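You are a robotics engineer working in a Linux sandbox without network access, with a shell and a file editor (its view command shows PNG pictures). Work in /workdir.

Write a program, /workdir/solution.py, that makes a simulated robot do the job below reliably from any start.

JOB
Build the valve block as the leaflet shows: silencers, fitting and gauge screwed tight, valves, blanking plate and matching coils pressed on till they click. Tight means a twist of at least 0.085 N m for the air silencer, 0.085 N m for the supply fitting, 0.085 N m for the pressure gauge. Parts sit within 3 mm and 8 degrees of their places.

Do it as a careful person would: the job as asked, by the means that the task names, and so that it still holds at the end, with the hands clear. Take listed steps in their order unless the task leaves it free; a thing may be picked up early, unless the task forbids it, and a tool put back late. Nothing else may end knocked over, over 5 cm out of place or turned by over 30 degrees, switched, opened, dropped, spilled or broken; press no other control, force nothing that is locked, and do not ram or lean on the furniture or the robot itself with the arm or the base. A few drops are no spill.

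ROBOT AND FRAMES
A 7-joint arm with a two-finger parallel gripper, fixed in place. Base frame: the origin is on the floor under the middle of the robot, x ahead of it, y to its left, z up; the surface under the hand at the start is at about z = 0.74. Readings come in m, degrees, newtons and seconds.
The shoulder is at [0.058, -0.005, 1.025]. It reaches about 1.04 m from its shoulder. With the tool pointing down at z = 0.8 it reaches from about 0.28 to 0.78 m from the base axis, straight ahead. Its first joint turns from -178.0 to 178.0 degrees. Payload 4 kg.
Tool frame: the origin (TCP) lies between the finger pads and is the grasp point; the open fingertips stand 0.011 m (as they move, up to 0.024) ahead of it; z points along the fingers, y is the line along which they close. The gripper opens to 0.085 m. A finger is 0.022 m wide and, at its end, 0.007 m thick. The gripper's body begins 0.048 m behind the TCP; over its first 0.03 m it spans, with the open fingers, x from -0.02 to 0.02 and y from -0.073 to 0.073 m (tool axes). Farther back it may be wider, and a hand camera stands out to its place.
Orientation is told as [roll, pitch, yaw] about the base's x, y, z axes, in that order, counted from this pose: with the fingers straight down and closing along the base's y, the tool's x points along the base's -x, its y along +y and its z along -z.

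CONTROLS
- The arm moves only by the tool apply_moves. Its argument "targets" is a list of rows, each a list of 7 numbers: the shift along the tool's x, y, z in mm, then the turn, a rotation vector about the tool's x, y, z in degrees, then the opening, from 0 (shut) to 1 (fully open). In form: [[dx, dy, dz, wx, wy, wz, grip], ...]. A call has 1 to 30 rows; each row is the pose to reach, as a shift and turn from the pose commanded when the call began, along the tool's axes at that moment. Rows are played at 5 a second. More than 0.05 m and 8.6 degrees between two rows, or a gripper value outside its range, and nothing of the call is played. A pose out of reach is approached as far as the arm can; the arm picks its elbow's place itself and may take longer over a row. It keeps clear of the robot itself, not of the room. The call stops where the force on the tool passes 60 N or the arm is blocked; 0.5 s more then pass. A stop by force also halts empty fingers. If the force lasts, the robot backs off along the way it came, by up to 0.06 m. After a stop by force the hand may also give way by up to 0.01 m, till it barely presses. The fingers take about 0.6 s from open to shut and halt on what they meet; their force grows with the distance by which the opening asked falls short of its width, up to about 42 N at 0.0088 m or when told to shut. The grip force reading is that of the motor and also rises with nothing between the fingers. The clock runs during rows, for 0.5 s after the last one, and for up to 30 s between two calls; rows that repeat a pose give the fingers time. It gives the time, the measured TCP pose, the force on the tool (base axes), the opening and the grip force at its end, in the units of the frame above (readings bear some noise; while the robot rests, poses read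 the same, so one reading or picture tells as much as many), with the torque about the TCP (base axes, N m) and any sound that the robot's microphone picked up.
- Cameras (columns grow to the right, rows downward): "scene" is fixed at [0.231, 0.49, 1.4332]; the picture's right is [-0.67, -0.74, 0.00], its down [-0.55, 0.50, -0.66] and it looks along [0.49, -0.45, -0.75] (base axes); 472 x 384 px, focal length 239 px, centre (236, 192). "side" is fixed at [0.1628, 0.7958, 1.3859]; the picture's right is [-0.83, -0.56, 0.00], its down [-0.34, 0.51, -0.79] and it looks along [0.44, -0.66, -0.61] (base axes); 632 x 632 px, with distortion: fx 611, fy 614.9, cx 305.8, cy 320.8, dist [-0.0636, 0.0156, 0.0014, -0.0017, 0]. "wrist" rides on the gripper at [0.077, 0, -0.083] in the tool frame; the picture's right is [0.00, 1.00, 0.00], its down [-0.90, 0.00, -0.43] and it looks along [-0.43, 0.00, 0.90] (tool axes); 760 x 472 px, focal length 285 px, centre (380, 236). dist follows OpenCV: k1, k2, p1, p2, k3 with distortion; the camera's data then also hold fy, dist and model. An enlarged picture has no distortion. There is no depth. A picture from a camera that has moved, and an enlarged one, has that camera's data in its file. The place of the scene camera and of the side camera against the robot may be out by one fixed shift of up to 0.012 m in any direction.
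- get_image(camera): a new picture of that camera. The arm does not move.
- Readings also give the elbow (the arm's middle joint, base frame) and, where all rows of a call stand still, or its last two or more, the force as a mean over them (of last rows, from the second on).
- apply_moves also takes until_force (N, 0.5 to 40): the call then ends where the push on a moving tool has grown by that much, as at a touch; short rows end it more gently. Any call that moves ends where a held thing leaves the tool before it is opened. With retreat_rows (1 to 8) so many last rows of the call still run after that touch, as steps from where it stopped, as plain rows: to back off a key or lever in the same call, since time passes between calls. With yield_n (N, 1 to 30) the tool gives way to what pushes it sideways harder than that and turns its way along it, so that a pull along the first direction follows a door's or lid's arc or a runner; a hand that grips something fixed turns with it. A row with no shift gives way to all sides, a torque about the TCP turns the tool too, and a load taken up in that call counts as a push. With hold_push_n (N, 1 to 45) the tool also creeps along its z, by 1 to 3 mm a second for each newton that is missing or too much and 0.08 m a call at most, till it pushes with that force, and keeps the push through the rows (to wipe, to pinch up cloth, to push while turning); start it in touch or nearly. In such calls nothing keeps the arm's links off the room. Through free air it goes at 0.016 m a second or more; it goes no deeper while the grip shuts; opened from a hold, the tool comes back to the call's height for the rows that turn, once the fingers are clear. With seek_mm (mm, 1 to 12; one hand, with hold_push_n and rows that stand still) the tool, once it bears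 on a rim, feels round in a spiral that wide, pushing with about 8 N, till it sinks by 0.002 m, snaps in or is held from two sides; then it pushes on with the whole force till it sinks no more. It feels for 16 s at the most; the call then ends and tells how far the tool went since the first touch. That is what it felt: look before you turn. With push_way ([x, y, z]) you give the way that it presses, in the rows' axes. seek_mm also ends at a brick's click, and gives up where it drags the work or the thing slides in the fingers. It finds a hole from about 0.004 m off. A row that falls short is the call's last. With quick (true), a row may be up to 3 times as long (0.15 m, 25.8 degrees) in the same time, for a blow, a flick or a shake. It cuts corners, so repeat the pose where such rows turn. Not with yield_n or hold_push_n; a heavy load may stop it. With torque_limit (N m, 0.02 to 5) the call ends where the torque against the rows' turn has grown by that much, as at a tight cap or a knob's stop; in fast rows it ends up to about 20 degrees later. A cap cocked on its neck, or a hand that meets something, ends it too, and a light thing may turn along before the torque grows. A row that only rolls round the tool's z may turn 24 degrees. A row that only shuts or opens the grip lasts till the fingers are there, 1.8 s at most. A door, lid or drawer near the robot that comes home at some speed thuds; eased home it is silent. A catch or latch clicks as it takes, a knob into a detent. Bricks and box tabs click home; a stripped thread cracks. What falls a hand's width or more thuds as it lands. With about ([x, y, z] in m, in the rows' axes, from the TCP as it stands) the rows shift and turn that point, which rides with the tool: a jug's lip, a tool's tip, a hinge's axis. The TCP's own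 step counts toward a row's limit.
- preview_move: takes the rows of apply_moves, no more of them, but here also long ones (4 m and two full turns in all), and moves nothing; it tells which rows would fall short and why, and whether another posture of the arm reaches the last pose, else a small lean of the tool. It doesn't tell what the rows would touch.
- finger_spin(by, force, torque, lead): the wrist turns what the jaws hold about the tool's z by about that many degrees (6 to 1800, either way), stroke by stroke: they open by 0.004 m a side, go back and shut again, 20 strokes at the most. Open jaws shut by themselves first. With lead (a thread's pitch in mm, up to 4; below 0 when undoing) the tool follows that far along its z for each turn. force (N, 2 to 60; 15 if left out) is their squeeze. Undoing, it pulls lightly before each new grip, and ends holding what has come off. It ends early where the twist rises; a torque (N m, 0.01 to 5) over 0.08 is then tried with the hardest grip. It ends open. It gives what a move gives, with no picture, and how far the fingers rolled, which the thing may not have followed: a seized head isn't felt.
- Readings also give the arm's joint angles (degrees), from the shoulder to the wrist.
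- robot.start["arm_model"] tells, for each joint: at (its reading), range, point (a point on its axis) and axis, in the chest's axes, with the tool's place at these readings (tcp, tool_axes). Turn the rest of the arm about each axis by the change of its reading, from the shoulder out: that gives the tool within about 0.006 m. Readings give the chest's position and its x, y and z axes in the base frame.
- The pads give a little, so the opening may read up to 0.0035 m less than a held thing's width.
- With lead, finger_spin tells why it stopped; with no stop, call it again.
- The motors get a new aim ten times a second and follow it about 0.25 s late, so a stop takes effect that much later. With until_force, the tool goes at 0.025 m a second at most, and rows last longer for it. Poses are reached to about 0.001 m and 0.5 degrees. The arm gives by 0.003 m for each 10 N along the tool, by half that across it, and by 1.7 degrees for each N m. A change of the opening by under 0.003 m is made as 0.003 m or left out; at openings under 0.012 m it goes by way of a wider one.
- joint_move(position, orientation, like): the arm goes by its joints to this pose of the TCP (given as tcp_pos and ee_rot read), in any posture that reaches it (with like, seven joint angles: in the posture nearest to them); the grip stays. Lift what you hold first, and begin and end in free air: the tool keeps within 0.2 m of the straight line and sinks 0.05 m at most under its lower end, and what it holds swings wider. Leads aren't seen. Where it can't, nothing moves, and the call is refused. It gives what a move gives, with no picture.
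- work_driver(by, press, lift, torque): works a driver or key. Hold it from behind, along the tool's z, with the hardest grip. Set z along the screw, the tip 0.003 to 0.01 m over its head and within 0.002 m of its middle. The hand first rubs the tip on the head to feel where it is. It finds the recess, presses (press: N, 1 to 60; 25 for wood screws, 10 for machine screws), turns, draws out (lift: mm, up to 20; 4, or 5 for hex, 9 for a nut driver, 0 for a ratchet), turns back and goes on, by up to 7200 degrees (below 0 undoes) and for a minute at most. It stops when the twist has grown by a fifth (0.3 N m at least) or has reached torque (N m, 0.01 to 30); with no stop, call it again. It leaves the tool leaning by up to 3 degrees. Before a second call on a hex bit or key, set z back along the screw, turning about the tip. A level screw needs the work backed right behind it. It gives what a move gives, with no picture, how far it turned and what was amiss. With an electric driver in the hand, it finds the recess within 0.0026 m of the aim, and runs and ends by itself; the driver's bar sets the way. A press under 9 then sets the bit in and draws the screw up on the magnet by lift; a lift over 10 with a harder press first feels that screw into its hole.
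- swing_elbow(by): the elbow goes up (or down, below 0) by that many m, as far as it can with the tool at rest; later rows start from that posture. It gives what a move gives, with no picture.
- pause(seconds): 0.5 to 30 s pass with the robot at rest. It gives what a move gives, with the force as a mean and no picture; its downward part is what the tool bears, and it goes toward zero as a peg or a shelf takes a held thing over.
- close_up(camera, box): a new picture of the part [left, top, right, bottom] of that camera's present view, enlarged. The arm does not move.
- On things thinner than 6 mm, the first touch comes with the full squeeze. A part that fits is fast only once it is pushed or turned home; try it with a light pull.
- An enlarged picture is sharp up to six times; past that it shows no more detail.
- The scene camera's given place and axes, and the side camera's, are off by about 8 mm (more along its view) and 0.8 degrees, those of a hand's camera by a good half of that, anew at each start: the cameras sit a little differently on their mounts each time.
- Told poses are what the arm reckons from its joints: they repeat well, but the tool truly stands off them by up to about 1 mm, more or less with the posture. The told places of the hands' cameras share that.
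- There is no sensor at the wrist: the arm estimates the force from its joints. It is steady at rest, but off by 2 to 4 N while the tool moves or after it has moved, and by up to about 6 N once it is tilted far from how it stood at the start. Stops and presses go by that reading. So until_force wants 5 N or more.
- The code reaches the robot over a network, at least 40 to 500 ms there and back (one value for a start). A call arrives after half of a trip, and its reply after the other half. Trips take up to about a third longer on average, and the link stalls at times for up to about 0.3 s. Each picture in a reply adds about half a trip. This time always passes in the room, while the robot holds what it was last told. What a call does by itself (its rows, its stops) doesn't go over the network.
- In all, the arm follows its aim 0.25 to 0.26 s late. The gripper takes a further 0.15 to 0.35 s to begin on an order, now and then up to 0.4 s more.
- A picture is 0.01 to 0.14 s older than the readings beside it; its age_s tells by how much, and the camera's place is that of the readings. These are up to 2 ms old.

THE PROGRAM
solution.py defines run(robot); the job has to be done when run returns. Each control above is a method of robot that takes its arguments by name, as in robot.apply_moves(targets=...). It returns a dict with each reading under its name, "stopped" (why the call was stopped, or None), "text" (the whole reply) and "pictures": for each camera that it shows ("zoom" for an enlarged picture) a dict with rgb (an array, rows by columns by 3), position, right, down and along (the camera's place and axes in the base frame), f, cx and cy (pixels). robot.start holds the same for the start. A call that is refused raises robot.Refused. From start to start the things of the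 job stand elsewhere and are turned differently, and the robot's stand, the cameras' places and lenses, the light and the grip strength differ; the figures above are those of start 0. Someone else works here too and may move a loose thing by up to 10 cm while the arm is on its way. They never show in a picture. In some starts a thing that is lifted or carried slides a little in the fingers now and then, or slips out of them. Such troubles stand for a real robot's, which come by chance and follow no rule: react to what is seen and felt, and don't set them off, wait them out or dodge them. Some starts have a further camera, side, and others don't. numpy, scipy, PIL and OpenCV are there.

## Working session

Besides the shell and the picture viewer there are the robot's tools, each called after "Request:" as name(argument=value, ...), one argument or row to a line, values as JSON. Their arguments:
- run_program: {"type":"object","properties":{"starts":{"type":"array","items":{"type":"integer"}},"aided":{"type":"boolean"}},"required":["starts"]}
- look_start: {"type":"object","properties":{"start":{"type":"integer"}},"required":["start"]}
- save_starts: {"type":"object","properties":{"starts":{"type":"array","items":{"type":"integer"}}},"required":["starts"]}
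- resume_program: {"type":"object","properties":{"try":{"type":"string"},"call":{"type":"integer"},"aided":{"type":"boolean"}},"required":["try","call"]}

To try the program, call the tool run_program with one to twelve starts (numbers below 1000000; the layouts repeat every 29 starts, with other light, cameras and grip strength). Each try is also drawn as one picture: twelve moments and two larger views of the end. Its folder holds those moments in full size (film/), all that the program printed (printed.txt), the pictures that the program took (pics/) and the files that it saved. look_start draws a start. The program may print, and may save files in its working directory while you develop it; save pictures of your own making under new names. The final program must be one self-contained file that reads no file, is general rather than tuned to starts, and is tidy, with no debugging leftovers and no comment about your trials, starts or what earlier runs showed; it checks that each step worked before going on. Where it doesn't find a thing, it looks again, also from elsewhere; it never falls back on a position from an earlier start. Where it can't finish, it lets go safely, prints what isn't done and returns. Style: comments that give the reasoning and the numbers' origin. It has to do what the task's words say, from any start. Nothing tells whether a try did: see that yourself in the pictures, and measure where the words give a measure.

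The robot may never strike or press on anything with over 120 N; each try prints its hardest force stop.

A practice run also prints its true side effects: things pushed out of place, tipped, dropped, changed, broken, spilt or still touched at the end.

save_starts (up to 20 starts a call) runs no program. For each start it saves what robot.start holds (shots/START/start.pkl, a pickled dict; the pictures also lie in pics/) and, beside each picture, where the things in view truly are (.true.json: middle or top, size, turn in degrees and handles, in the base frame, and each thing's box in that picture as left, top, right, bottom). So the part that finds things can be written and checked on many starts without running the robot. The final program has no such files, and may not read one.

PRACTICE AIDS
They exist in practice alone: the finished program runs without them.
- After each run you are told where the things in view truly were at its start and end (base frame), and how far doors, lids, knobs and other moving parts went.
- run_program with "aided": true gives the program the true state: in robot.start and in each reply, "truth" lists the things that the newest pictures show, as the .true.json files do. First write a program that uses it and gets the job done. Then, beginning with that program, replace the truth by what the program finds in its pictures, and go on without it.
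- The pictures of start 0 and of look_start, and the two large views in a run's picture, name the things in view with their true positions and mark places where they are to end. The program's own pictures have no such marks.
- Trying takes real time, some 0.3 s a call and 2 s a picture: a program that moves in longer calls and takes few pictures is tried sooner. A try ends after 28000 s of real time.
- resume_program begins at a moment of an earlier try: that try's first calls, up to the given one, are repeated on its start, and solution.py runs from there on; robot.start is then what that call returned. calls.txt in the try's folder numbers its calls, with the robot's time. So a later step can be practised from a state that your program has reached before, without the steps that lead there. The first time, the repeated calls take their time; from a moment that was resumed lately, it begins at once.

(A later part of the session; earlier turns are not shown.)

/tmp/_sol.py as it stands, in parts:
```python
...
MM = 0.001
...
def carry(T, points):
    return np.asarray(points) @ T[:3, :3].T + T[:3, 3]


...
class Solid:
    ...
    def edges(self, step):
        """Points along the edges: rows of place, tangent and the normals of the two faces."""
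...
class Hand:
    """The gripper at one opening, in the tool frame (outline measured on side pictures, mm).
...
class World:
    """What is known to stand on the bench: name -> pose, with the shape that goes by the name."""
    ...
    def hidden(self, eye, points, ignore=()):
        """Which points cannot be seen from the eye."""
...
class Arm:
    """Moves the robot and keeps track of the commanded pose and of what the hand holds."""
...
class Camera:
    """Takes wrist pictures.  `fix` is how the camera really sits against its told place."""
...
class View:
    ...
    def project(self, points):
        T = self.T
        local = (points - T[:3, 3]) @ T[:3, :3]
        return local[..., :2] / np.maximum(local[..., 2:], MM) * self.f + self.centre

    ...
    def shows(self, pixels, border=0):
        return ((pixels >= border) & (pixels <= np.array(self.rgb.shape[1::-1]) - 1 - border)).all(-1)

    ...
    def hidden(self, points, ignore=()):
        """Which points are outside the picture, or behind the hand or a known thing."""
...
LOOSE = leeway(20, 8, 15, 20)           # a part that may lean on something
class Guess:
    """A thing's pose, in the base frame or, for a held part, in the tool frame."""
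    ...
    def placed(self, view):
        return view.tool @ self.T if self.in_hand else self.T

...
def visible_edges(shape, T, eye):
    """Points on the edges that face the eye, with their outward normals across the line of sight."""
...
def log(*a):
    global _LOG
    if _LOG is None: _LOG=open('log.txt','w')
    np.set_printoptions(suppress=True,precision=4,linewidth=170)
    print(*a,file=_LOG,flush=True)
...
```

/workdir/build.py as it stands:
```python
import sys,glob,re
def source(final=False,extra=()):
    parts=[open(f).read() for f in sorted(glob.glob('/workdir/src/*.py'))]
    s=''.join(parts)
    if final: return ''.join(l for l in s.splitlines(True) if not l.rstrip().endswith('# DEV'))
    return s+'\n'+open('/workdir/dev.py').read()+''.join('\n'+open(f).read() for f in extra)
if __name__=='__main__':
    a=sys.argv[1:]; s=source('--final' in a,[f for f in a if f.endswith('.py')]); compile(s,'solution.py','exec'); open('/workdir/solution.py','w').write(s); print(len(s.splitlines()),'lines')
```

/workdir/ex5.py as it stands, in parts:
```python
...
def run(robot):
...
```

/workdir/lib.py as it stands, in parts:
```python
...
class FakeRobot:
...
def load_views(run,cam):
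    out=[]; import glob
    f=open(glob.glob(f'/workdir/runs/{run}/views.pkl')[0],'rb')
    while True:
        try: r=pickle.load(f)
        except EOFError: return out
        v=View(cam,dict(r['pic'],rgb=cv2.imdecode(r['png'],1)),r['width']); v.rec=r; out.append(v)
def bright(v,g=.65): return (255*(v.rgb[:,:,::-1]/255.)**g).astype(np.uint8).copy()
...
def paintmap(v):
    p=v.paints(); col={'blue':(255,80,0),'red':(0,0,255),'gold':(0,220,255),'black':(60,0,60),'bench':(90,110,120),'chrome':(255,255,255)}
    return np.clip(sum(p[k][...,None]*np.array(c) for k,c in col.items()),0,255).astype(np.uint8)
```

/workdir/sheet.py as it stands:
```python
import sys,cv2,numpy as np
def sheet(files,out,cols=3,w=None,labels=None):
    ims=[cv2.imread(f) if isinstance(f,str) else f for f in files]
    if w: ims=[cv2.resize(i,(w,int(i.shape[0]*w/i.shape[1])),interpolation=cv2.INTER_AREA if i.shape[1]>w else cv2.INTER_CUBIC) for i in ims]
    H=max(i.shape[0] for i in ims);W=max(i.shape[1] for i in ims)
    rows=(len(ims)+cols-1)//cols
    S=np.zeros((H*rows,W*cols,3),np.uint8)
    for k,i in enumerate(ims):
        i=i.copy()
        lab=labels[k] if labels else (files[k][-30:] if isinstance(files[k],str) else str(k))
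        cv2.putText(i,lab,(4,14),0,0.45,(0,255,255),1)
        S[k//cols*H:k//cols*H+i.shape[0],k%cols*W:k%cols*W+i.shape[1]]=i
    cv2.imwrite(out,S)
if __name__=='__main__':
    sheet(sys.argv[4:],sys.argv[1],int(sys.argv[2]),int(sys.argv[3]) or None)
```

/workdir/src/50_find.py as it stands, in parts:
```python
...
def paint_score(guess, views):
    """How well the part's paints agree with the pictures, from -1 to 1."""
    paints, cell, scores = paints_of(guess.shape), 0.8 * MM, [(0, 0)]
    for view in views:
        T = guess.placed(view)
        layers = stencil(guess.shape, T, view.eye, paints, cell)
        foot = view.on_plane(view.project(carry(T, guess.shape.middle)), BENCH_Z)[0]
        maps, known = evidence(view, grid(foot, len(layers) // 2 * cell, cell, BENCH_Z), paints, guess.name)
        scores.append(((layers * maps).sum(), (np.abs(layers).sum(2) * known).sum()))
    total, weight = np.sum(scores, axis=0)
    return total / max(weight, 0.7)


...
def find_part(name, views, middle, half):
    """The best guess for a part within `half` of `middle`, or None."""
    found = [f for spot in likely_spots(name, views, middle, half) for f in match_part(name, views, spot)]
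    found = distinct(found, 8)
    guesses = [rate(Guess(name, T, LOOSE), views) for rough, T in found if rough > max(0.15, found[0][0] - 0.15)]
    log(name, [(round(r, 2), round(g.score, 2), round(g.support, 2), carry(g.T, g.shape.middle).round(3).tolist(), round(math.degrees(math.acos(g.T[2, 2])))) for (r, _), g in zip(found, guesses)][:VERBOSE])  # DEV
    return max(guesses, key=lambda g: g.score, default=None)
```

```bash
cd /workdir; cat > lg.sh <<'EOF'
#!/bin/bash
# lg.sh run : high-level log
grep -v -E "^  #[0-9]+ (picture|t=[0-9.]+ (joint_move|apply_moves))|^[a-z 12]+ \[\(" runs/$1/log.txt | cut -c1-${2:-200}
EOF
chmod +x lg.sh; sed -i 's/round(r, 2), round(g.score, 2)/round(float(r), 2), round(float(g.score), 2)/' src/50_find.py; sed -i 's/    return total \/ max(weight, 0.7)/    return float(total \/ max(weight, 0.7))/' src/50_find.py; ./lg.sh 009_start14 | tail -12; ./lg.sh 009_start26 | grep -v "\[0\.[0-9 ]* .*\]$"; grep -A12 pre-grasp runs/009_start26/log.txt | head -30 | cut -c1-260
```

```text
red valve [ 0.6925 -0.359   0.7446]
yellow valve [ 0.4898 -0.179   0.7484]
plate [0.464  0.0356 0.7507]
gauge [0.6713 0.3106 0.7576]
blue coil [ 0.4285 -0.0883  0.752 ]
yellow coil [0.4671 0.1514 0.749 ]
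silencer 1 [0.424  0.2741 0.7453]
silencer 2 [0.4705 0.1549 0.7477]
== silencer 1 [0.424  0.2746 0.7482] 94.01092672869711
== move fitting holder 1.3355383104202638 59.99999999999999 [0.5738 0.2904 0.7468]
pre-grasp silencer 1 0.56 0.97 1.0 [ 0.5  0.8 -0.2  0.1 -0.   0.4]
TROUBLE stopped on the way: the held thing left the tool; the commanded pose is now the measured one
calibrated [-4.04  1.9  -3.01 -0.17  0.13 -0.11] [0.89, 0.44, 0.89, 0.82, 0.83]
valve holder [ 0.628  -0.1461  0.7474]
blue valve [ 0.5103 -0.0294  0.75  ]
red valve [ 0.5077 -0.3227  0.7502]
plate [ 0.7578 -0.168   0.7511]
blue coil [ 0.6733 -0.2838  0.7513]
red coil [ 0.5141 -0.1915  0.7533]
yellow coil [ 0.5085 -0.1263  0.7532]
== silencer 1 [0.6943 0.3804 0.7482] 93.94603281469841
pre-grasp silencer 1 0.93 0.98 1.0 [ 0.3 -0.5 -0.  -0.  -0.   0.1]
hold silencer 1 1.0 0.67 [ 1.4 -0.1  1.1  0.3 -1.2 -0.5]
block fitting holder 0.98 0.71 [ 0.1  1.3 -0.1 -0.  -0.  -0. ]
put silencer 1 short by 0.6355981833536806
== silencer 1 [0.5629 0.3298 0.7671] 0.4065122022233234
TROUBLE the fitting was not found
== gauge [0.5387 0.2496 0.7597] 90.07152274418502
pre-grasp gauge 0.21 0.95 1.0 [-0.   1.2  0.2  0.   0.  -0.4]
TROUBLE the gauge is not where it was
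== blue valve [ 0.5102 -0.0295  0.7497] 89.55917158877438
== move valve holder 2.3183935325551888 45.0 [ 0.628  -0.0771  0.7469]
pre-grasp blue valve 0.79 0.93 1.0 [ 0.3  1.6  0.3 -0.3  0.2 -2.3]
hold blue valve 0.93 0.97 [-1.2  0.3  1.9 -0.6  4.  -0.7]
block valve holder 0.98 0.29 [ 0.2 -0.5 -0.1 -0.   0.   0. ]
put blue valve short by 6.782721077897125
== blue valve [ 0.63   -0.0366  0.7555] 119.35534584720729
pre-grasp blue valve 0.81 0.91 0.69 [-0.4 -0.2  0.3 -0.1 -0.  -0.1]
hold blue valve 0.74 0.84 [ 0.6  0.4 -0.  -0.5  0.4  0.1]
put blue valve short by 0.35736803115904436
== blue valve [ 0.5134 -0.0299  0.75  ] 89.94005393104518
== move valve holder 2.2023180165372422 52.0 [ 0.628  -0.0771  0.7469]
pre-grasp blue valve 0.76 0.87 1.0 [-0.9 -0.2 -0.5 -0.3 -0.  -0.5]
hold blue valve 0.91 0.9 [-0.   1.1 -0.3  0.2  1.   0.4]
block valve holder 0.98 0.14 [ 0.2 -0.3 -0.  -0.   0.   0. ]
put blue valve short by 1.6561633128341358
pre-grasp silencer 1 0.93 0.98 1.0 [ 0.3 -0.5 -0.  -0.  -0.   0.1]
  #54 t=139.3 apply_moves 1  p=[0.6976, 0.3476, 0.7873] r=[-0.1, 33.9, -85.3] F=[-0.8, 0.7, 0.5] w=27.9 gf=0.1 err[ 0.4 -0.1  0.1] q=[15, 68, 0, 47, -38, 64, 97] 
  #55 t=141.0 apply_moves 1 {'until_force': 10} p=[0.6962, 0.3606, 0.7687] r=[0.2, 33.8, -85.2] F=[-2.0, -1.2, 2.5] w=27.9 gf=0.2 err[-0.   0.4  0.2] q=[16, 70, -1, 46, -38, 62, 97] 
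  #56 t=143.2 apply_moves 4  p=[0.6964, 0.3603, 0.7684] r=[0.1, 33.8, -85.2] F=[-0.8, -0.5, 1.8] w=14.7 gf=43.8 err[ 0.2  0.1 -0.1] q=[16, 70, -1, 46, -38, 62, 96] 
  #57 t=144.7 apply_moves 3  p=[0.6961, 0.3599, 0.7985] r=[0.1, 33.8, -85.2] F=[-0.4, 0.2, -0.3] w=14.7 gf=44.2 err[-0.1 -0.3 -0. ] q=[16, 68, -1, 46, -37, 64, 95] 
  #58 t=146.2 joint_move   p=[0.695, 0.3606, 0.8588] r=[0.1, 33.8, -85.2] F=[-0.4, -0.6, -0.9] w=14.7 gf=43.4 err[-0.1  0.   0.5] q=[16, 64, 0, 44, -35, 69, 91] 
  #59 t=149.0 joint_move   p=[0.5893, 0.3344, 0.8576] r=[-12.8, -11.0, -68.1] F=[-0.1, -0.9, -0.2] w=14.7 gf=44.0 err[ 0.5  0.3 -0.7] q=[37, 69, 8, 26, 1, 101, 77] 
  #60 t=151.8 joint_move   p=[0.5526, 0.3471, 0.8586] r=[0.4, -59.9, -60.2] F=[-0.2, -1.2, -1.8] w=14.7 gf=43.6 err[ 0.4 -0.2  0.3] q=[64, 72, 17, 45, 37, 93, 58] 
  #61 t=153.1 joint_move   p=[0.5522, 0.3474, 0.8019] r=[0.3, -59.9, -60.2] F=[0.5, -1.1, 1.0] w=14.7 gf=43.4 err[-0.1 -0.1 -0.1] q=[63, 78, 16, 44, 36, 91, 54] 
  #62 picture 19 f=504.1 real=138
hold silencer 1 1.0 0.67 [ 1.4 -0.1  1.1  0.3 -1.2 -0.5]
block fitting holder 0.98 0.71 [ 0.1  1.3 -0.1 -0.  -0.  -0. ]
  #63 t=154.7 apply_moves 1  p=[0.5526, 0.3486, 0.7999] r=[1.5, -58.9, -61.2] F=[-0.5, -0.7, 1.1] w=14.7 gf=43.3 err[ 0.1 -0.   0.5] q=[63, 77, 16, 45, 36, 90, 54] 
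--
pre-grasp gauge 0.21 0.95 1.0 [-0.   1.2  0.2  0.   0.  -0.4]
TROUBLE the gauge is not where it was
  #108 t=238.5 joint_move   p=[0.5002, 0.2897, 0.831] r=[-0.3, -44.9, -46.8] F=[-0.8, 0.4, -1.0] w=52.4 gf=0.0 err[ 0.3 -0.5 -0. ] q=[65, 52, 14, 88, 38, 59, 52] 
  #109 t=241.1 joint_move   p=[0.477, 0.1136, 0.8924] r=[4.6, -17.8, -102.8] F=[0.9, 1.7, -0.5] w=52.4 gf=0.0 err[ 0.  -0.6  0.1] q=[31, 31, 6, 98, 16, 60, 43] 
  #110 t=244.2 joint_move   p=[0.4542, -0.0622, 0.9832] r=[0.1, 7.9, -150.1] F=[-0.9, -0.1, -0.2] w=52.4 gf=0.1 err[ 0.1 -0.3 -0.3] q=[-13, 12, 0, 106, -6, 57, 46] 
  #111 picture 35 f=1003.3 real=196
  #112 t=247.7 joint_move   p=[0.5409, 0.0284, 0.9833] r=[9.2, -20.8, -153.3] F=[-0.6, -1.2, 0.9] w=52.4 gf=0.1 err[-0.4 -0.4  0. ] q=[13, 39, 1, 66, 13, 92, 15] 
  #113 picture 36 f=1057.1 real=199
blue valve [(np.float64(0.58), np.float64(0.81), 0.87, [0.51, -0.03, 0.749], 90), (np.float64(0.53), np.float64(0.73), 0.78, [0.51, -0.03, 0.749], 89), (np.float64(0.48), np.float64(0.45), 0.41, [0.516, -0.033, 0.785], 2)]
== blue valve [ 0.5102 -0.0295  0.7497] 89.55917158877438
== move valve holder 2.3183935325551888 45.0 [ 0.628  -0.0771  0.7469]
  #114 t=254.4 apply_moves 4  p=[0.5415, 0.0287, 0.9828] r=[9.2, -20.7, -153.3] F=[-0.9, -1.3, 1.0] w=85.1 gf=0.1 err[ 0.2 -0.1 -0.5] q=[13, 39, 1, 66, 13, 92, 15] 
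  #115 t=256.9 joint_move   p=[0.5188, 0.0123, 0.8872] r=[23.8, -38.2, -125.2] F=[1.3, -1.6, 1.1] w=85.1 gf=0.0 err[-0.4 -0.3 -0.6] q=[25, 43, -2, 92, 42, 74, 14] 
--
pre-grasp blue valve 0.79 0.93 1.0 [ 0.3  1.6  0.3 -0.3  0.2 -2.3]
  #118 t=261.2 apply_moves 1  p=[0.5044, -0.0166, 0.7769] r=[-0.3, -45.0, -64.6] F=[-0.4, -0.6, 0.1] w=85.1 gf=0.0 err[ 0.2 -0.5  0.1] q=[26, 49, -2, 116, 75, 48, 20] 
```

```bash
cd /workdir && cat >> lib.py <<'EOF'
def replay(run):
    """views with the world as it was when each was taken"""
    n=int(run.split('start')[1].split('_')[0]); r=FakeRobot(n%29); w=World(); a=Arm(r,w); c=Camera(a); V=load_views(run,c)
    for v in V: v.held,v.hold=v.rec['held'],v.rec['hold']
    return w,a,c,V
def at(v):
    c=v.camera; c.fix=v.rec['fix']; c.world.poses=dict(v.rec['poses']); c.world.bench=v.rec['bench']; c.bench_colour=v.rec['colour']; return v
def overlay(v,g=.6,extra=(),hand=False,keep=False):
    if not keep: at(v)
    im=bright(v,g); G=[Guess(k,T,LOOSE) for k,T in v.camera.world.poses.items()]+([Guess(v.held,v.hold,LOOSE,True)] if v.held else [])
    for q in G+list(extra):
        P=visible_edges(q.shape,q.placed(v),v.eye)[0]; P=P[~v.hidden(P,[q.name])]
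        for u in v.project(P): cv2.circle(im,tuple((u*16).astype(int).tolist()),9,(0,255,0) if q in extra else (255,0,255),-1,cv2.LINE_AA,4)
    if hand:
        for s in Hand.at(v.width).pads[::2]:
            for u in v.project(carry(v.tool,s.edges(1*MM)[:,:3])):
                if v.shows(u): cv2.circle(im,tuple((u*16).astype(int).tolist()),9,(255,255,0),-1,cv2.LINE_AA,4)
    return im
EOF
cat > show.py <<'EOF'
from lib import *
# show.py run cols width idx...   (idx like 12, 12p = paint map, 12r = raw, 12h = with hand)
w,a,c,V=replay(sys.argv[1]); ims=[]
for s in sys.argv[4:]:
    v=V[int(s.rstrip('prh'))]; at(v)
    ims.append(paintmap(v) if s[-1]=='p' else bright(v,.6) if s[-1]=='r' else overlay(v,hand=s[-1]=='h'))
sheet(ims,'v/a.png',int(sys.argv[2]),int(sys.argv[3]),labels=sys.argv[4:])
EOF
tail -8 runs/009_start14/log.txt | cut -c1-230;  grep -B1 -E "^(pre-grasp|hold)" runs/009_start26/log.txt | grep picture; python3 show.py 009_start26 3 520 19h 34 34p 37 38h 42h 46h 24 24p
```

```text
pre-grasp silencer 1 0.56 0.97 1.0 [ 0.5  0.8 -0.2  0.1 -0.   0.4]
  #54 t=122.8 apply_moves 1  p=[0.4412, 0.3024, 0.7874] r=[-0.1, -33.8, -121.9] F=[0.5, -0.3, 0.5] w=27.5 gf=0.1 err[-0.4 -0.3  0.4] q=[44, 65, 1, 56, 7, 92, 13] 
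  #55 t=124.2 apply_moves 1 {'until_force': 10} p=[0.4348, 0.2919, 0.7684] r=[-0.1, -33.8, -121.9] F=[-0.6, -0.4, 1.1] w=27.5 gf=0.0 err[-0.1 -0.2  0. ] q=[44, 65, 1, 60, 8, 88, 13] 
  #56 t=126.0 apply_moves 4  p=[0.4347, 0.2919, 0.7683] r=[-0.1, -33.8, -121.9] F=[-0.6, -0.3, 1.2] w=14.8 gf=33.4 err[-0.2 -0.2 -0.1] q=[44, 65, 1, 60, 8, 88, 13] 
  #57 t=127.2 apply_moves 3  p=[0.4345, 0.292, 0.7985] r=[-0.1, -33.7, -121.9] F=[0.2, -0.2, -0.2] w=14.8 gf=33.6 err[-0.4 -0.1  0.1] q=[43, 62, 1, 60, 8, 91, 13] 
  #58 t=128.2 joint_move   p=[0.4344, 0.2919, 0.829] r=[-0.1, -33.8, -121.9] F=[0.8, -0.2, -0.2] w=14.8 gf=33.9 err[-0.7 -0.2  0.1] q=[43, 60, 1, 59, 8, 94, 14] 
  #59 t=130.4 joint_move   p=[0.4582, 0.2933, 0.8273] r=[22.0, -24.8, -149.1] F=[-0.4, -1.8, 0.7] w=0.0 gf=26.9 err[-19.5  -4.4  -1.6] q=[46, 59, 0, 60, 15, 90, -14] stopped: the held thing left the tool; the commanded pose is now
TROUBLE stopped on the way: the held thing left the tool; the commanded pose is now the measured one
  #53 picture 18 f=1371.6 real=129
  #62 picture 19 f=504.1 real=138
  #107 picture 34 f=1252.6 real=192
  #117 picture 37 f=1146.6 real=210
  #127 picture 38 f=484.1 real=229
  #139 picture 41 f=918.3 real=253
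  #149 picture 42 f=734.6 real=276
  #162 picture 45 f=1140.6 real=293
  #173 picture 46 f=459.3 real=310
```

View /workdir/v/a.png

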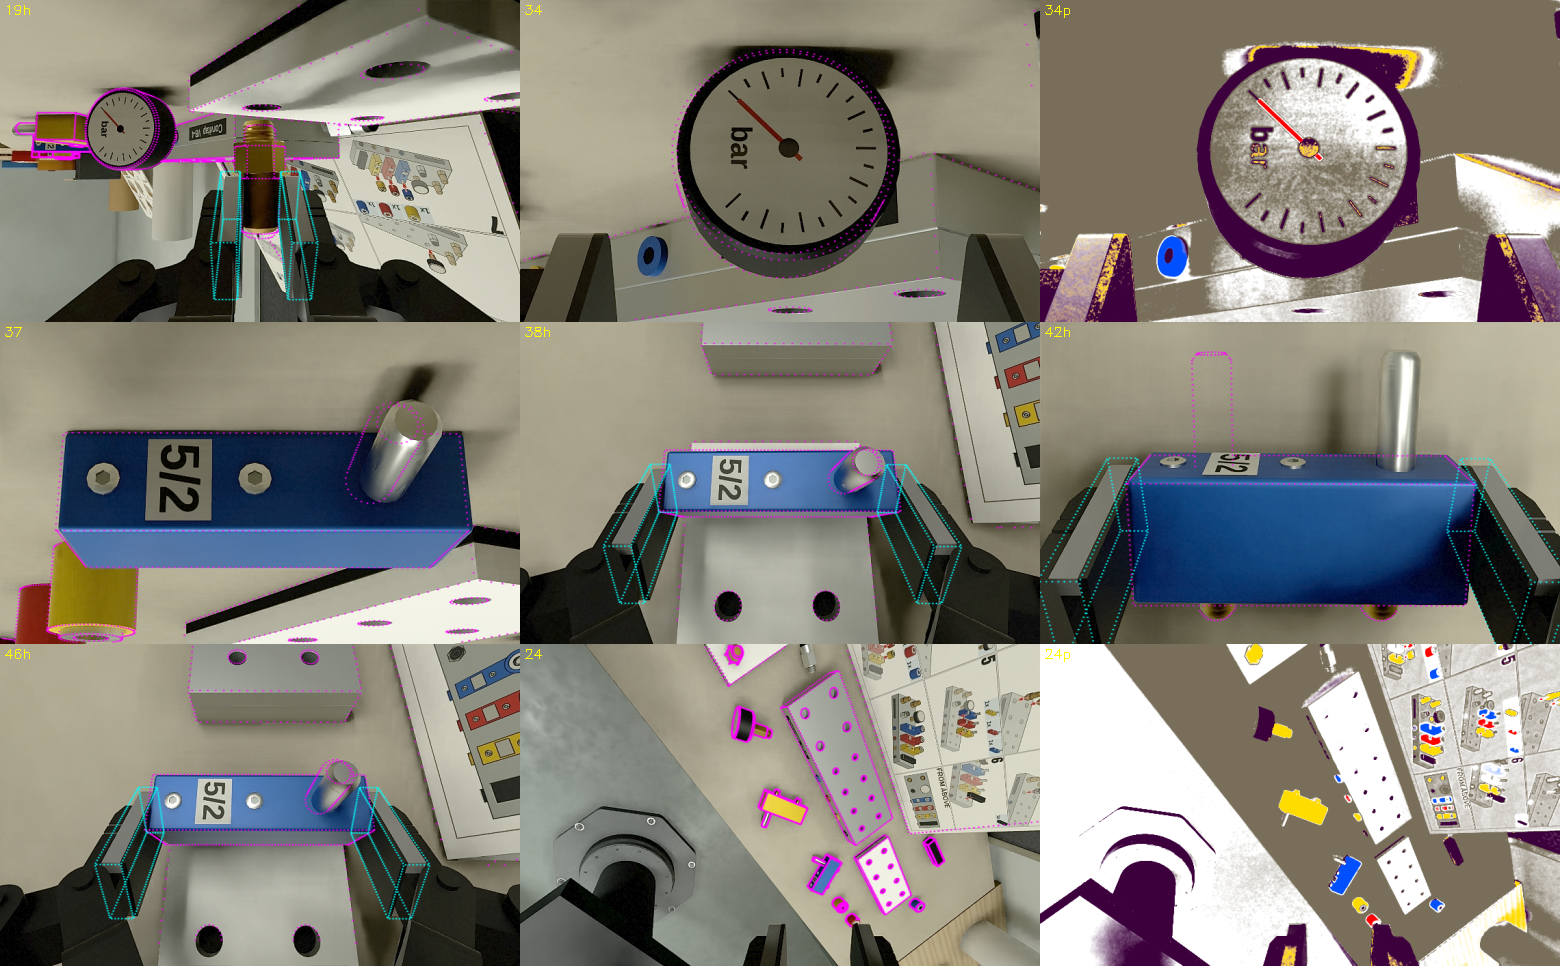

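```bash
cd /workdir && wc -l src/* && cat src/10_geometry.py
```

```text
  318 src/10_geometry.py
  227 src/20_arm.py
  174 src/30_camera.py
  131 src/40_fit.py
  213 src/50_find.py
  143 src/60_scene.py
  206 src/70_plan.py
   81 src/80_hands.py
 1493 total
import itertools
import math

import cv2
import numpy as np
from scipy.spatial import ConvexHull

MM = 0.001
DEG = math.pi / 180
X, Y, Z = np.eye(3)
BENCH_Z = 0.74          # the work surface, from the task


class Trouble(Exception):
    """A step did not work; the caller looks again and retries."""


# ---------------------------------------------------------------- poses

def turn(axis, angle):
    """Rotation matrix about a unit axis."""
    return cv2.Rodrigues(np.asarray(axis, float) * angle)[0]


def rotvec(R):
    return cv2.Rodrigues(np.ascontiguousarray(R))[0].ravel()


def pose(R=None, p=(0, 0, 0)):
    T = np.eye(4)
    if R is not None:
        T[:3, :3] = R
    T[:3, 3] = p
    return T


def flat_pose(x, y, z, yaw):
    return pose(turn(Z, yaw), (x, y, z))


def inverse(T):
    return pose(T[:3, :3].T, -T[:3, :3].T @ T[:3, 3])


def carry(T, points):
    return np.asarray(points) @ T[:3, :3].T + T[:3, 3]


def shifted(T, by):
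    return pose(T[:3, :3], T[:3, 3] + by)


def unit(v):
    return v / (np.linalg.norm(v, axis=-1, keepdims=True) + 1e-12)


def angle_between(a, b):
    return math.acos(np.clip(unit(a) @ unit(b), -1, 1))


def nearest_rotation(M):
    u, _, v = np.linalg.svd(M)
    return u @ v


def gap(A, B):
    """Distance and angle between two poses."""
    return np.linalg.norm(A[:3, 3] - B[:3, 3]), np.linalg.norm(rotvec(A[:3, :3].T @ B[:3, :3]))


def blend(A, B, s):
    R = A[:3, :3] @ turn(rotvec(A[:3, :3].T @ B[:3, :3]), s)
    return pose(R, A[:3, 3] * (1 - s) + B[:3, 3] * s)


# ---------------------------------------------------------------- shapes

class Solid:
    """A convex piece of one paint, given by its corners in mm."""

    def __init__(self, paint, corners, rounding=0.0):
        self.paint, self.rounding = paint, rounding * MM
        self.hull = ConvexHull(np.asarray(corners, float) * MM)
        self.corners = self.hull.points[self.hull.vertices]
        self.planes = self.hull.equations[np.unique(self.hull.equations.round(5), axis=0, return_index=True)[1]]

    def distance(self, points):
        """Signed distance; it errs on the short side near edges."""
        return (points @ self.planes[:, :3].T + self.planes[:, 3]).max(1)

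    def edges(self, step):
        """Points along the edges: rows of place, tangent and the normals of the two faces."""
        rows, normals = [], self.hull.equations[:, :3]
        for i, (face, others) in enumerate(zip(self.hull.simplices, self.hull.neighbors)):
            for k, j in enumerate(others):
                if j > i and normals[i] @ normals[j] < 0.9999:
                    a, b = self.hull.points[np.delete(face, k)]
                    n = max(1, round(np.linalg.norm(b - a) / step))
                    rows += [np.r_[a + (b - a) * (m + 0.5) / n, unit(b - a), normals[i], normals[j]] for m in range(n)]
        return np.array(rows)

    def skin(self, step):
        """Points spread over the surface, corners included."""
        points = []
        for a, b, c in self.hull.points[self.hull.simplices]:
            n = math.ceil(2 * max(np.linalg.norm([b - a, c - a, c - b], axis=1)) / step)
            u, v = np.array([(i, j) for i in range(n + 1) for j in range(n + 1 - i)]).T / n
            points.append(a + np.outer(u, b - a) + np.outer(v, c - a))
        points = np.vstack(points)
        return np.vstack([self.corners, points[np.unique(np.round(points / step), axis=0, return_index=True)[1]]])

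    def hides(self, eye, points):
        """Which points have this solid between them and the eye."""
        at_eye = self.planes[:, :3] @ eye + self.planes[:, 3]
        at_point = points @ self.planes[:, :3].T + self.planes[:, 3]
        cut = at_eye / (at_eye - at_point + 1e-12)
        enter = np.where(at_eye > at_point, cut, 0).max(1)
        leave = np.where(at_eye > at_point, 1, cut).min(1)
        return np.maximum(enter, 0) < np.minimum(leave, 1)


def box(paint, xs, ys, zs, rounding=0.0):
    return Solid(paint, list(itertools.product(xs, ys, zs)), rounding)


def lathe(paint, profile, y=0.0, sides=24):
    """A turned piece from (z, radius) pairs; with six sides, a hexagon with flats toward +-y."""
    angles = np.arange(sides) * 2 * math.pi / sides
    return Solid(paint, [(r * math.cos(a), y + r * math.sin(a), z) for z, r in profile for a in angles])


def hexagon(paint, flats, z0, z1):
    return lathe(paint, [(z0, flats / 3 ** 0.5), (z1, flats / 3 ** 0.5)], sides=6)


class Shape:
    """A rigid thing: convex solids, and holes (x, y, z, radius in mm) that open upward."""

    def __init__(self, solids, holes=(), step=1.2 * MM):
        self.solids = solids
        self.holes = np.array(holes, float).reshape(-1, 4) * MM
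        self.corners = np.vstack([s.corners for s in solids])
        self.middle = (self.corners.min(0) + self.corners.max(0)) / 2
        self.radius = np.linalg.norm(self.corners - self.middle, axis=1).max()
        rows = [s.edges(step) for s in solids]
        angles = np.arange(20) * math.pi / 10
        ring = np.c_[np.cos(angles), np.sin(angles), 0 * angles]
        for hole in self.holes:
            rows.append(np.hstack([hole[:3] + hole[3] * ring, np.cross(Z, ring), np.tile(Z, (len(ring), 2))]))
        self.owner = np.concatenate([np.full(len(r), i) for i, r in enumerate(rows)])
        self.edges = np.vstack(rows)
        self.is_rim = self.owner >= len(solids)
        self.rounding = np.array([s.rounding for s in solids] + [0] * len(self.holes))[self.owner, None]
        self.skin = np.vstack([s.skin(4 * step) for s in solids])

    def distance(self, points):
        return np.min([s.distance(points) for s in self.solids], axis=0)


# Sizes in mm, measured on enlarged wrist pictures.  A part's origin is the middle of its lower
# end (thread tip, peg tips) and its z is up when it is fitted.  Threads and pegs are 8 mm long.
SHANK = 8 * MM


def thread(paint):
    return lathe(paint, [(0, 4.7), (1.5, 6.0), (8, 6.0)])


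def pegs():
    return [lathe("gold", [(0, 3.3), (1.5, 4.5), (8, 4.5)], y) for y in (-20, 20)]


def valve_shape(colour):
    stem = lathe("chrome", [(38, 4.4), (63.5, 4.4), (65, 3.2)], 20)
    return Shape([box(colour, (-10, 10), (-38, 38), (8, 38), 1.2), stem] + pegs())


def coil_shape(colour):
    return Shape([lathe(colour, [(0, 12.5), (24, 12.5)]), lathe("plain", [(24, 9), (26, 9)])], [(0, 0, 26, 4.85)])


SHAPES = {
    "silencer": Shape([hexagon("gold", 17, 8, 20), lathe("gold", [(20, 8), (40, 7), (42, 5)]), thread("gold")]),
    "fitting": Shape([hexagon("chrome", 18, 8, 24), lathe("chrome", [(24, 8.2), (32, 8.2)]),
                      lathe("black", [(32, 7.7), (36, 7.7)]), thread("chrome")]),
    "gauge": Shape([lathe("black", [(30, 17), (33, 20), (51, 20), (52, 19)], sides=32),
                    lathe("gold", [(8, 7.5), (30, 7.5)]), thread("gold")]),
    "plate": Shape([box("black", (-10, 10), (-38, 38), (8, 24), 1.2)] + pegs()),
    # The manifold's x runs from the silencers to the blanking plate, its y to the rear.
    "manifold": Shape([box("grey", (-130, 130), (-45, 45), (0, 32))],
                      [(x, y, 32, 6.6) for x in (-110, -60) for y in (-26, 26)]
                      + [(x, y, 32, 4.9) for x in (-13, 27, 67, 107) for y in (-20, 20)], 4 * MM),
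    "fitting holder": Shape([box("white", (-52, 52), (-52, 52), (0, 15))],
                            [(x, y, 15, 7.15) for x in (-30, 30) for y in (-30, 30)], 4 * MM),
    "valve holder": Shape([box("white", (-92, 92), (-40, 40), (0, 15))],
                          [(x, y, 15, 5.4) for x in (-69, -23, 23, 69) for y in (-20, 20)], 4 * MM),
    "bench": Shape([box("beige", (-555, 555), (-250, 250), (-1, 0))], step=15 * MM),
    # The leaflet leans back from its foot (y = 0); the wedge takes in its stand.
    "leaflet": Shape([Solid("white", [(x, y, z) for x in (-210, 210)
                                      for y, z in ((0, 0), (186, 265), (193, 265), (193, 0))])], step=8 * MM),
}
BLOCKS = ("manifold", "fitting holder", "valve holder")
PAINT = {"blue": "blue", "red": "red", "yellow": "gold"}       # yellow and brass look alike in shade
for _colour, _paint in PAINT.items():
    SHAPES[_colour + " valve"] = valve_shape(_paint)
    SHAPES[_colour + " coil"] = coil_shape(_paint)


# ---------------------------------------------------------------- the hand

OPEN = 85 * MM


def fingertip(width):
    """How far the fingertips stand ahead of the TCP.

    The fingers swing on 57.5 mm links; this gives the task's 11 mm when open and 24 mm when shut.
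    """
    return (11 - 44 + math.sqrt(57.5 ** 2 - (width / MM / 2 - 5.7) ** 2)) * MM


def link(a, b, radius, half_width, side):
    """A bar of a finger's linkage between the (y, z) joints a and b."""
    return Solid("black", [(x, side * (y + radius * math.cos(t)), z + radius * math.sin(t))
                           for x in (-half_width, half_width) for y, z in (a, b) for t in np.arange(8) * math.pi / 4])


class Hand:
    """The gripper at one opening, in the tool frame (outline measured on side pictures, mm).

    For collisions it is a cloud of balls, whose radii hold the room to be kept round each piece.
    """
    cache = {}

    @classmethod
    def at(cls, width):
        key = int(round(np.clip(width, 0, OPEN) / MM))
        if key not in cls.cache:
            cls.cache[key] = cls(key)
        return cls.cache[key]

    def __init__(self, width):
        y, tip = width / 2, fingertip(width * MM) / MM
        knee = (y + 25.5, tip - 49)
        crank = (62 + 4 * math.sin(width / 85 * math.pi), -64 - 24 * width / 85)
        self.pads, self.links = [], []
        for side in (-1, 1):
            self.pads += [box("black", (-11, 11), (side * y, side * (y + 7)), (tip - 37.5, tip)),
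                          box("black", (-8, 8), (side * (y + 7), side * (y + 13.5)), (tip - 37.5, tip - 6.5))]
            self.links += [link((y + 7.5, tip - 44.5), knee, 6.5, 13.5, side), link(knee, crank, 7, 14, side),
                           link((y + 7.5, tip - 44.5), (13, -77.5), 6, 19.5, side)]
        self.links.append(box("black", (-19, 19), (-20, 20), (-100, -49)))
        camera = Solid("black", [(x, y, z) for y in (-14, 14) for x, z in ((85, -84), (98, -107), (78, -116), (65, -94))])
        bulk = [camera, box("black", (-53, -30), (-20, 20), (-122, -84)), box("white", (35, 77), (-47, 47), (-167, -138))]
        clouds = [(np.vstack([s.skin(8 * MM) for s in self.pads] + [s.edges(2.5 * MM)[:, :3] for s in self.pads]), 0),
                  (np.vstack([s.skin(8 * MM) for s in self.links]), 2 * MM),
                  (np.vstack([s.skin(14 * MM) for s in bulk]), 5 * MM),
                  (np.outer(np.arange(-115, -300, -18), Z) * MM, 47 * MM)]
        self.points = np.vstack([c for c, _ in clouds])
        self.radii = np.concatenate([np.full(len(c), r) for c, r in clouds])


# ---------------------------------------------------------------- the world

class World:
    """What is known to stand on the bench: name -> pose, with the shape that goes by the name."""

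    def __init__(self):
        self.poses = {}
        self.bench = None       # pose of the middle of the bench top, x along it, y to the rear
        self.fences = []        # (solid, pose) of things beyond the bench

    @staticmethod
    def kind(name):
        return name.rstrip(" 12")

    def shape(self, name):
        return SHAPES[self.kind(name)]

    def middle(self, name):
        return carry(self.poses[name], self.shape(name).middle)

    def on_bench(self, points, border=0.0):
        local = carry(inverse(self.bench), points)
        return (np.abs(local[..., :2]) < SHAPES["bench"].corners.max(0)[:2] - border).all(-1)

    def room(self, points, radii=0.0, ignore=(), enough=0.03, floor=True):
        """The smallest gap between a cloud of balls and anything known, up to `enough`."""
        radii = np.broadcast_to(radii, len(points))
        least = min(enough, (points[:, 2] - radii).min() - BENCH_Z) if floor else enough
        for name, T in self.poses.items():
            if name not in ignore:
                shape = self.shape(name)
                off = points - carry(T, shape.middle)
                near = np.einsum("ij,ij->i", off, off) < (shape.radius + radii + max(least, 0)) ** 2
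                if near.any():
                    least = min(least, (shape.distance(carry(inverse(T), points[near])) - radii[near]).min())
        for solid, T in self.fences:
            least = min(least, (solid.distance(carry(inverse(T), points)) - radii).min())
        return least

    def hand_room(self, T, width, ignore=(), enough=0.03, floor=True):
        hand = Hand.at(width)
        return self.room(carry(T, hand.points), hand.radii, ignore, enough, floor)

    def hidden(self, eye, points, ignore=()):
        """Which points cannot be seen from the eye."""
        hidden = np.zeros(len(points), bool)
        centre = points.mean(0)
        spread = np.linalg.norm(points - centre, axis=1).max()
        for name, T in self.poses.items():
            shape = self.shape(name)
            off_line = np.linalg.norm(np.cross(unit(centre - eye), carry(T, shape.middle) - eye))
            if name not in ignore and off_line < shape.radius + spread:
                back = inverse(T)
                for solid in shape.solids:
                    hidden |= solid.hides(carry(back, eye), carry(back, points))
        return hidden
```

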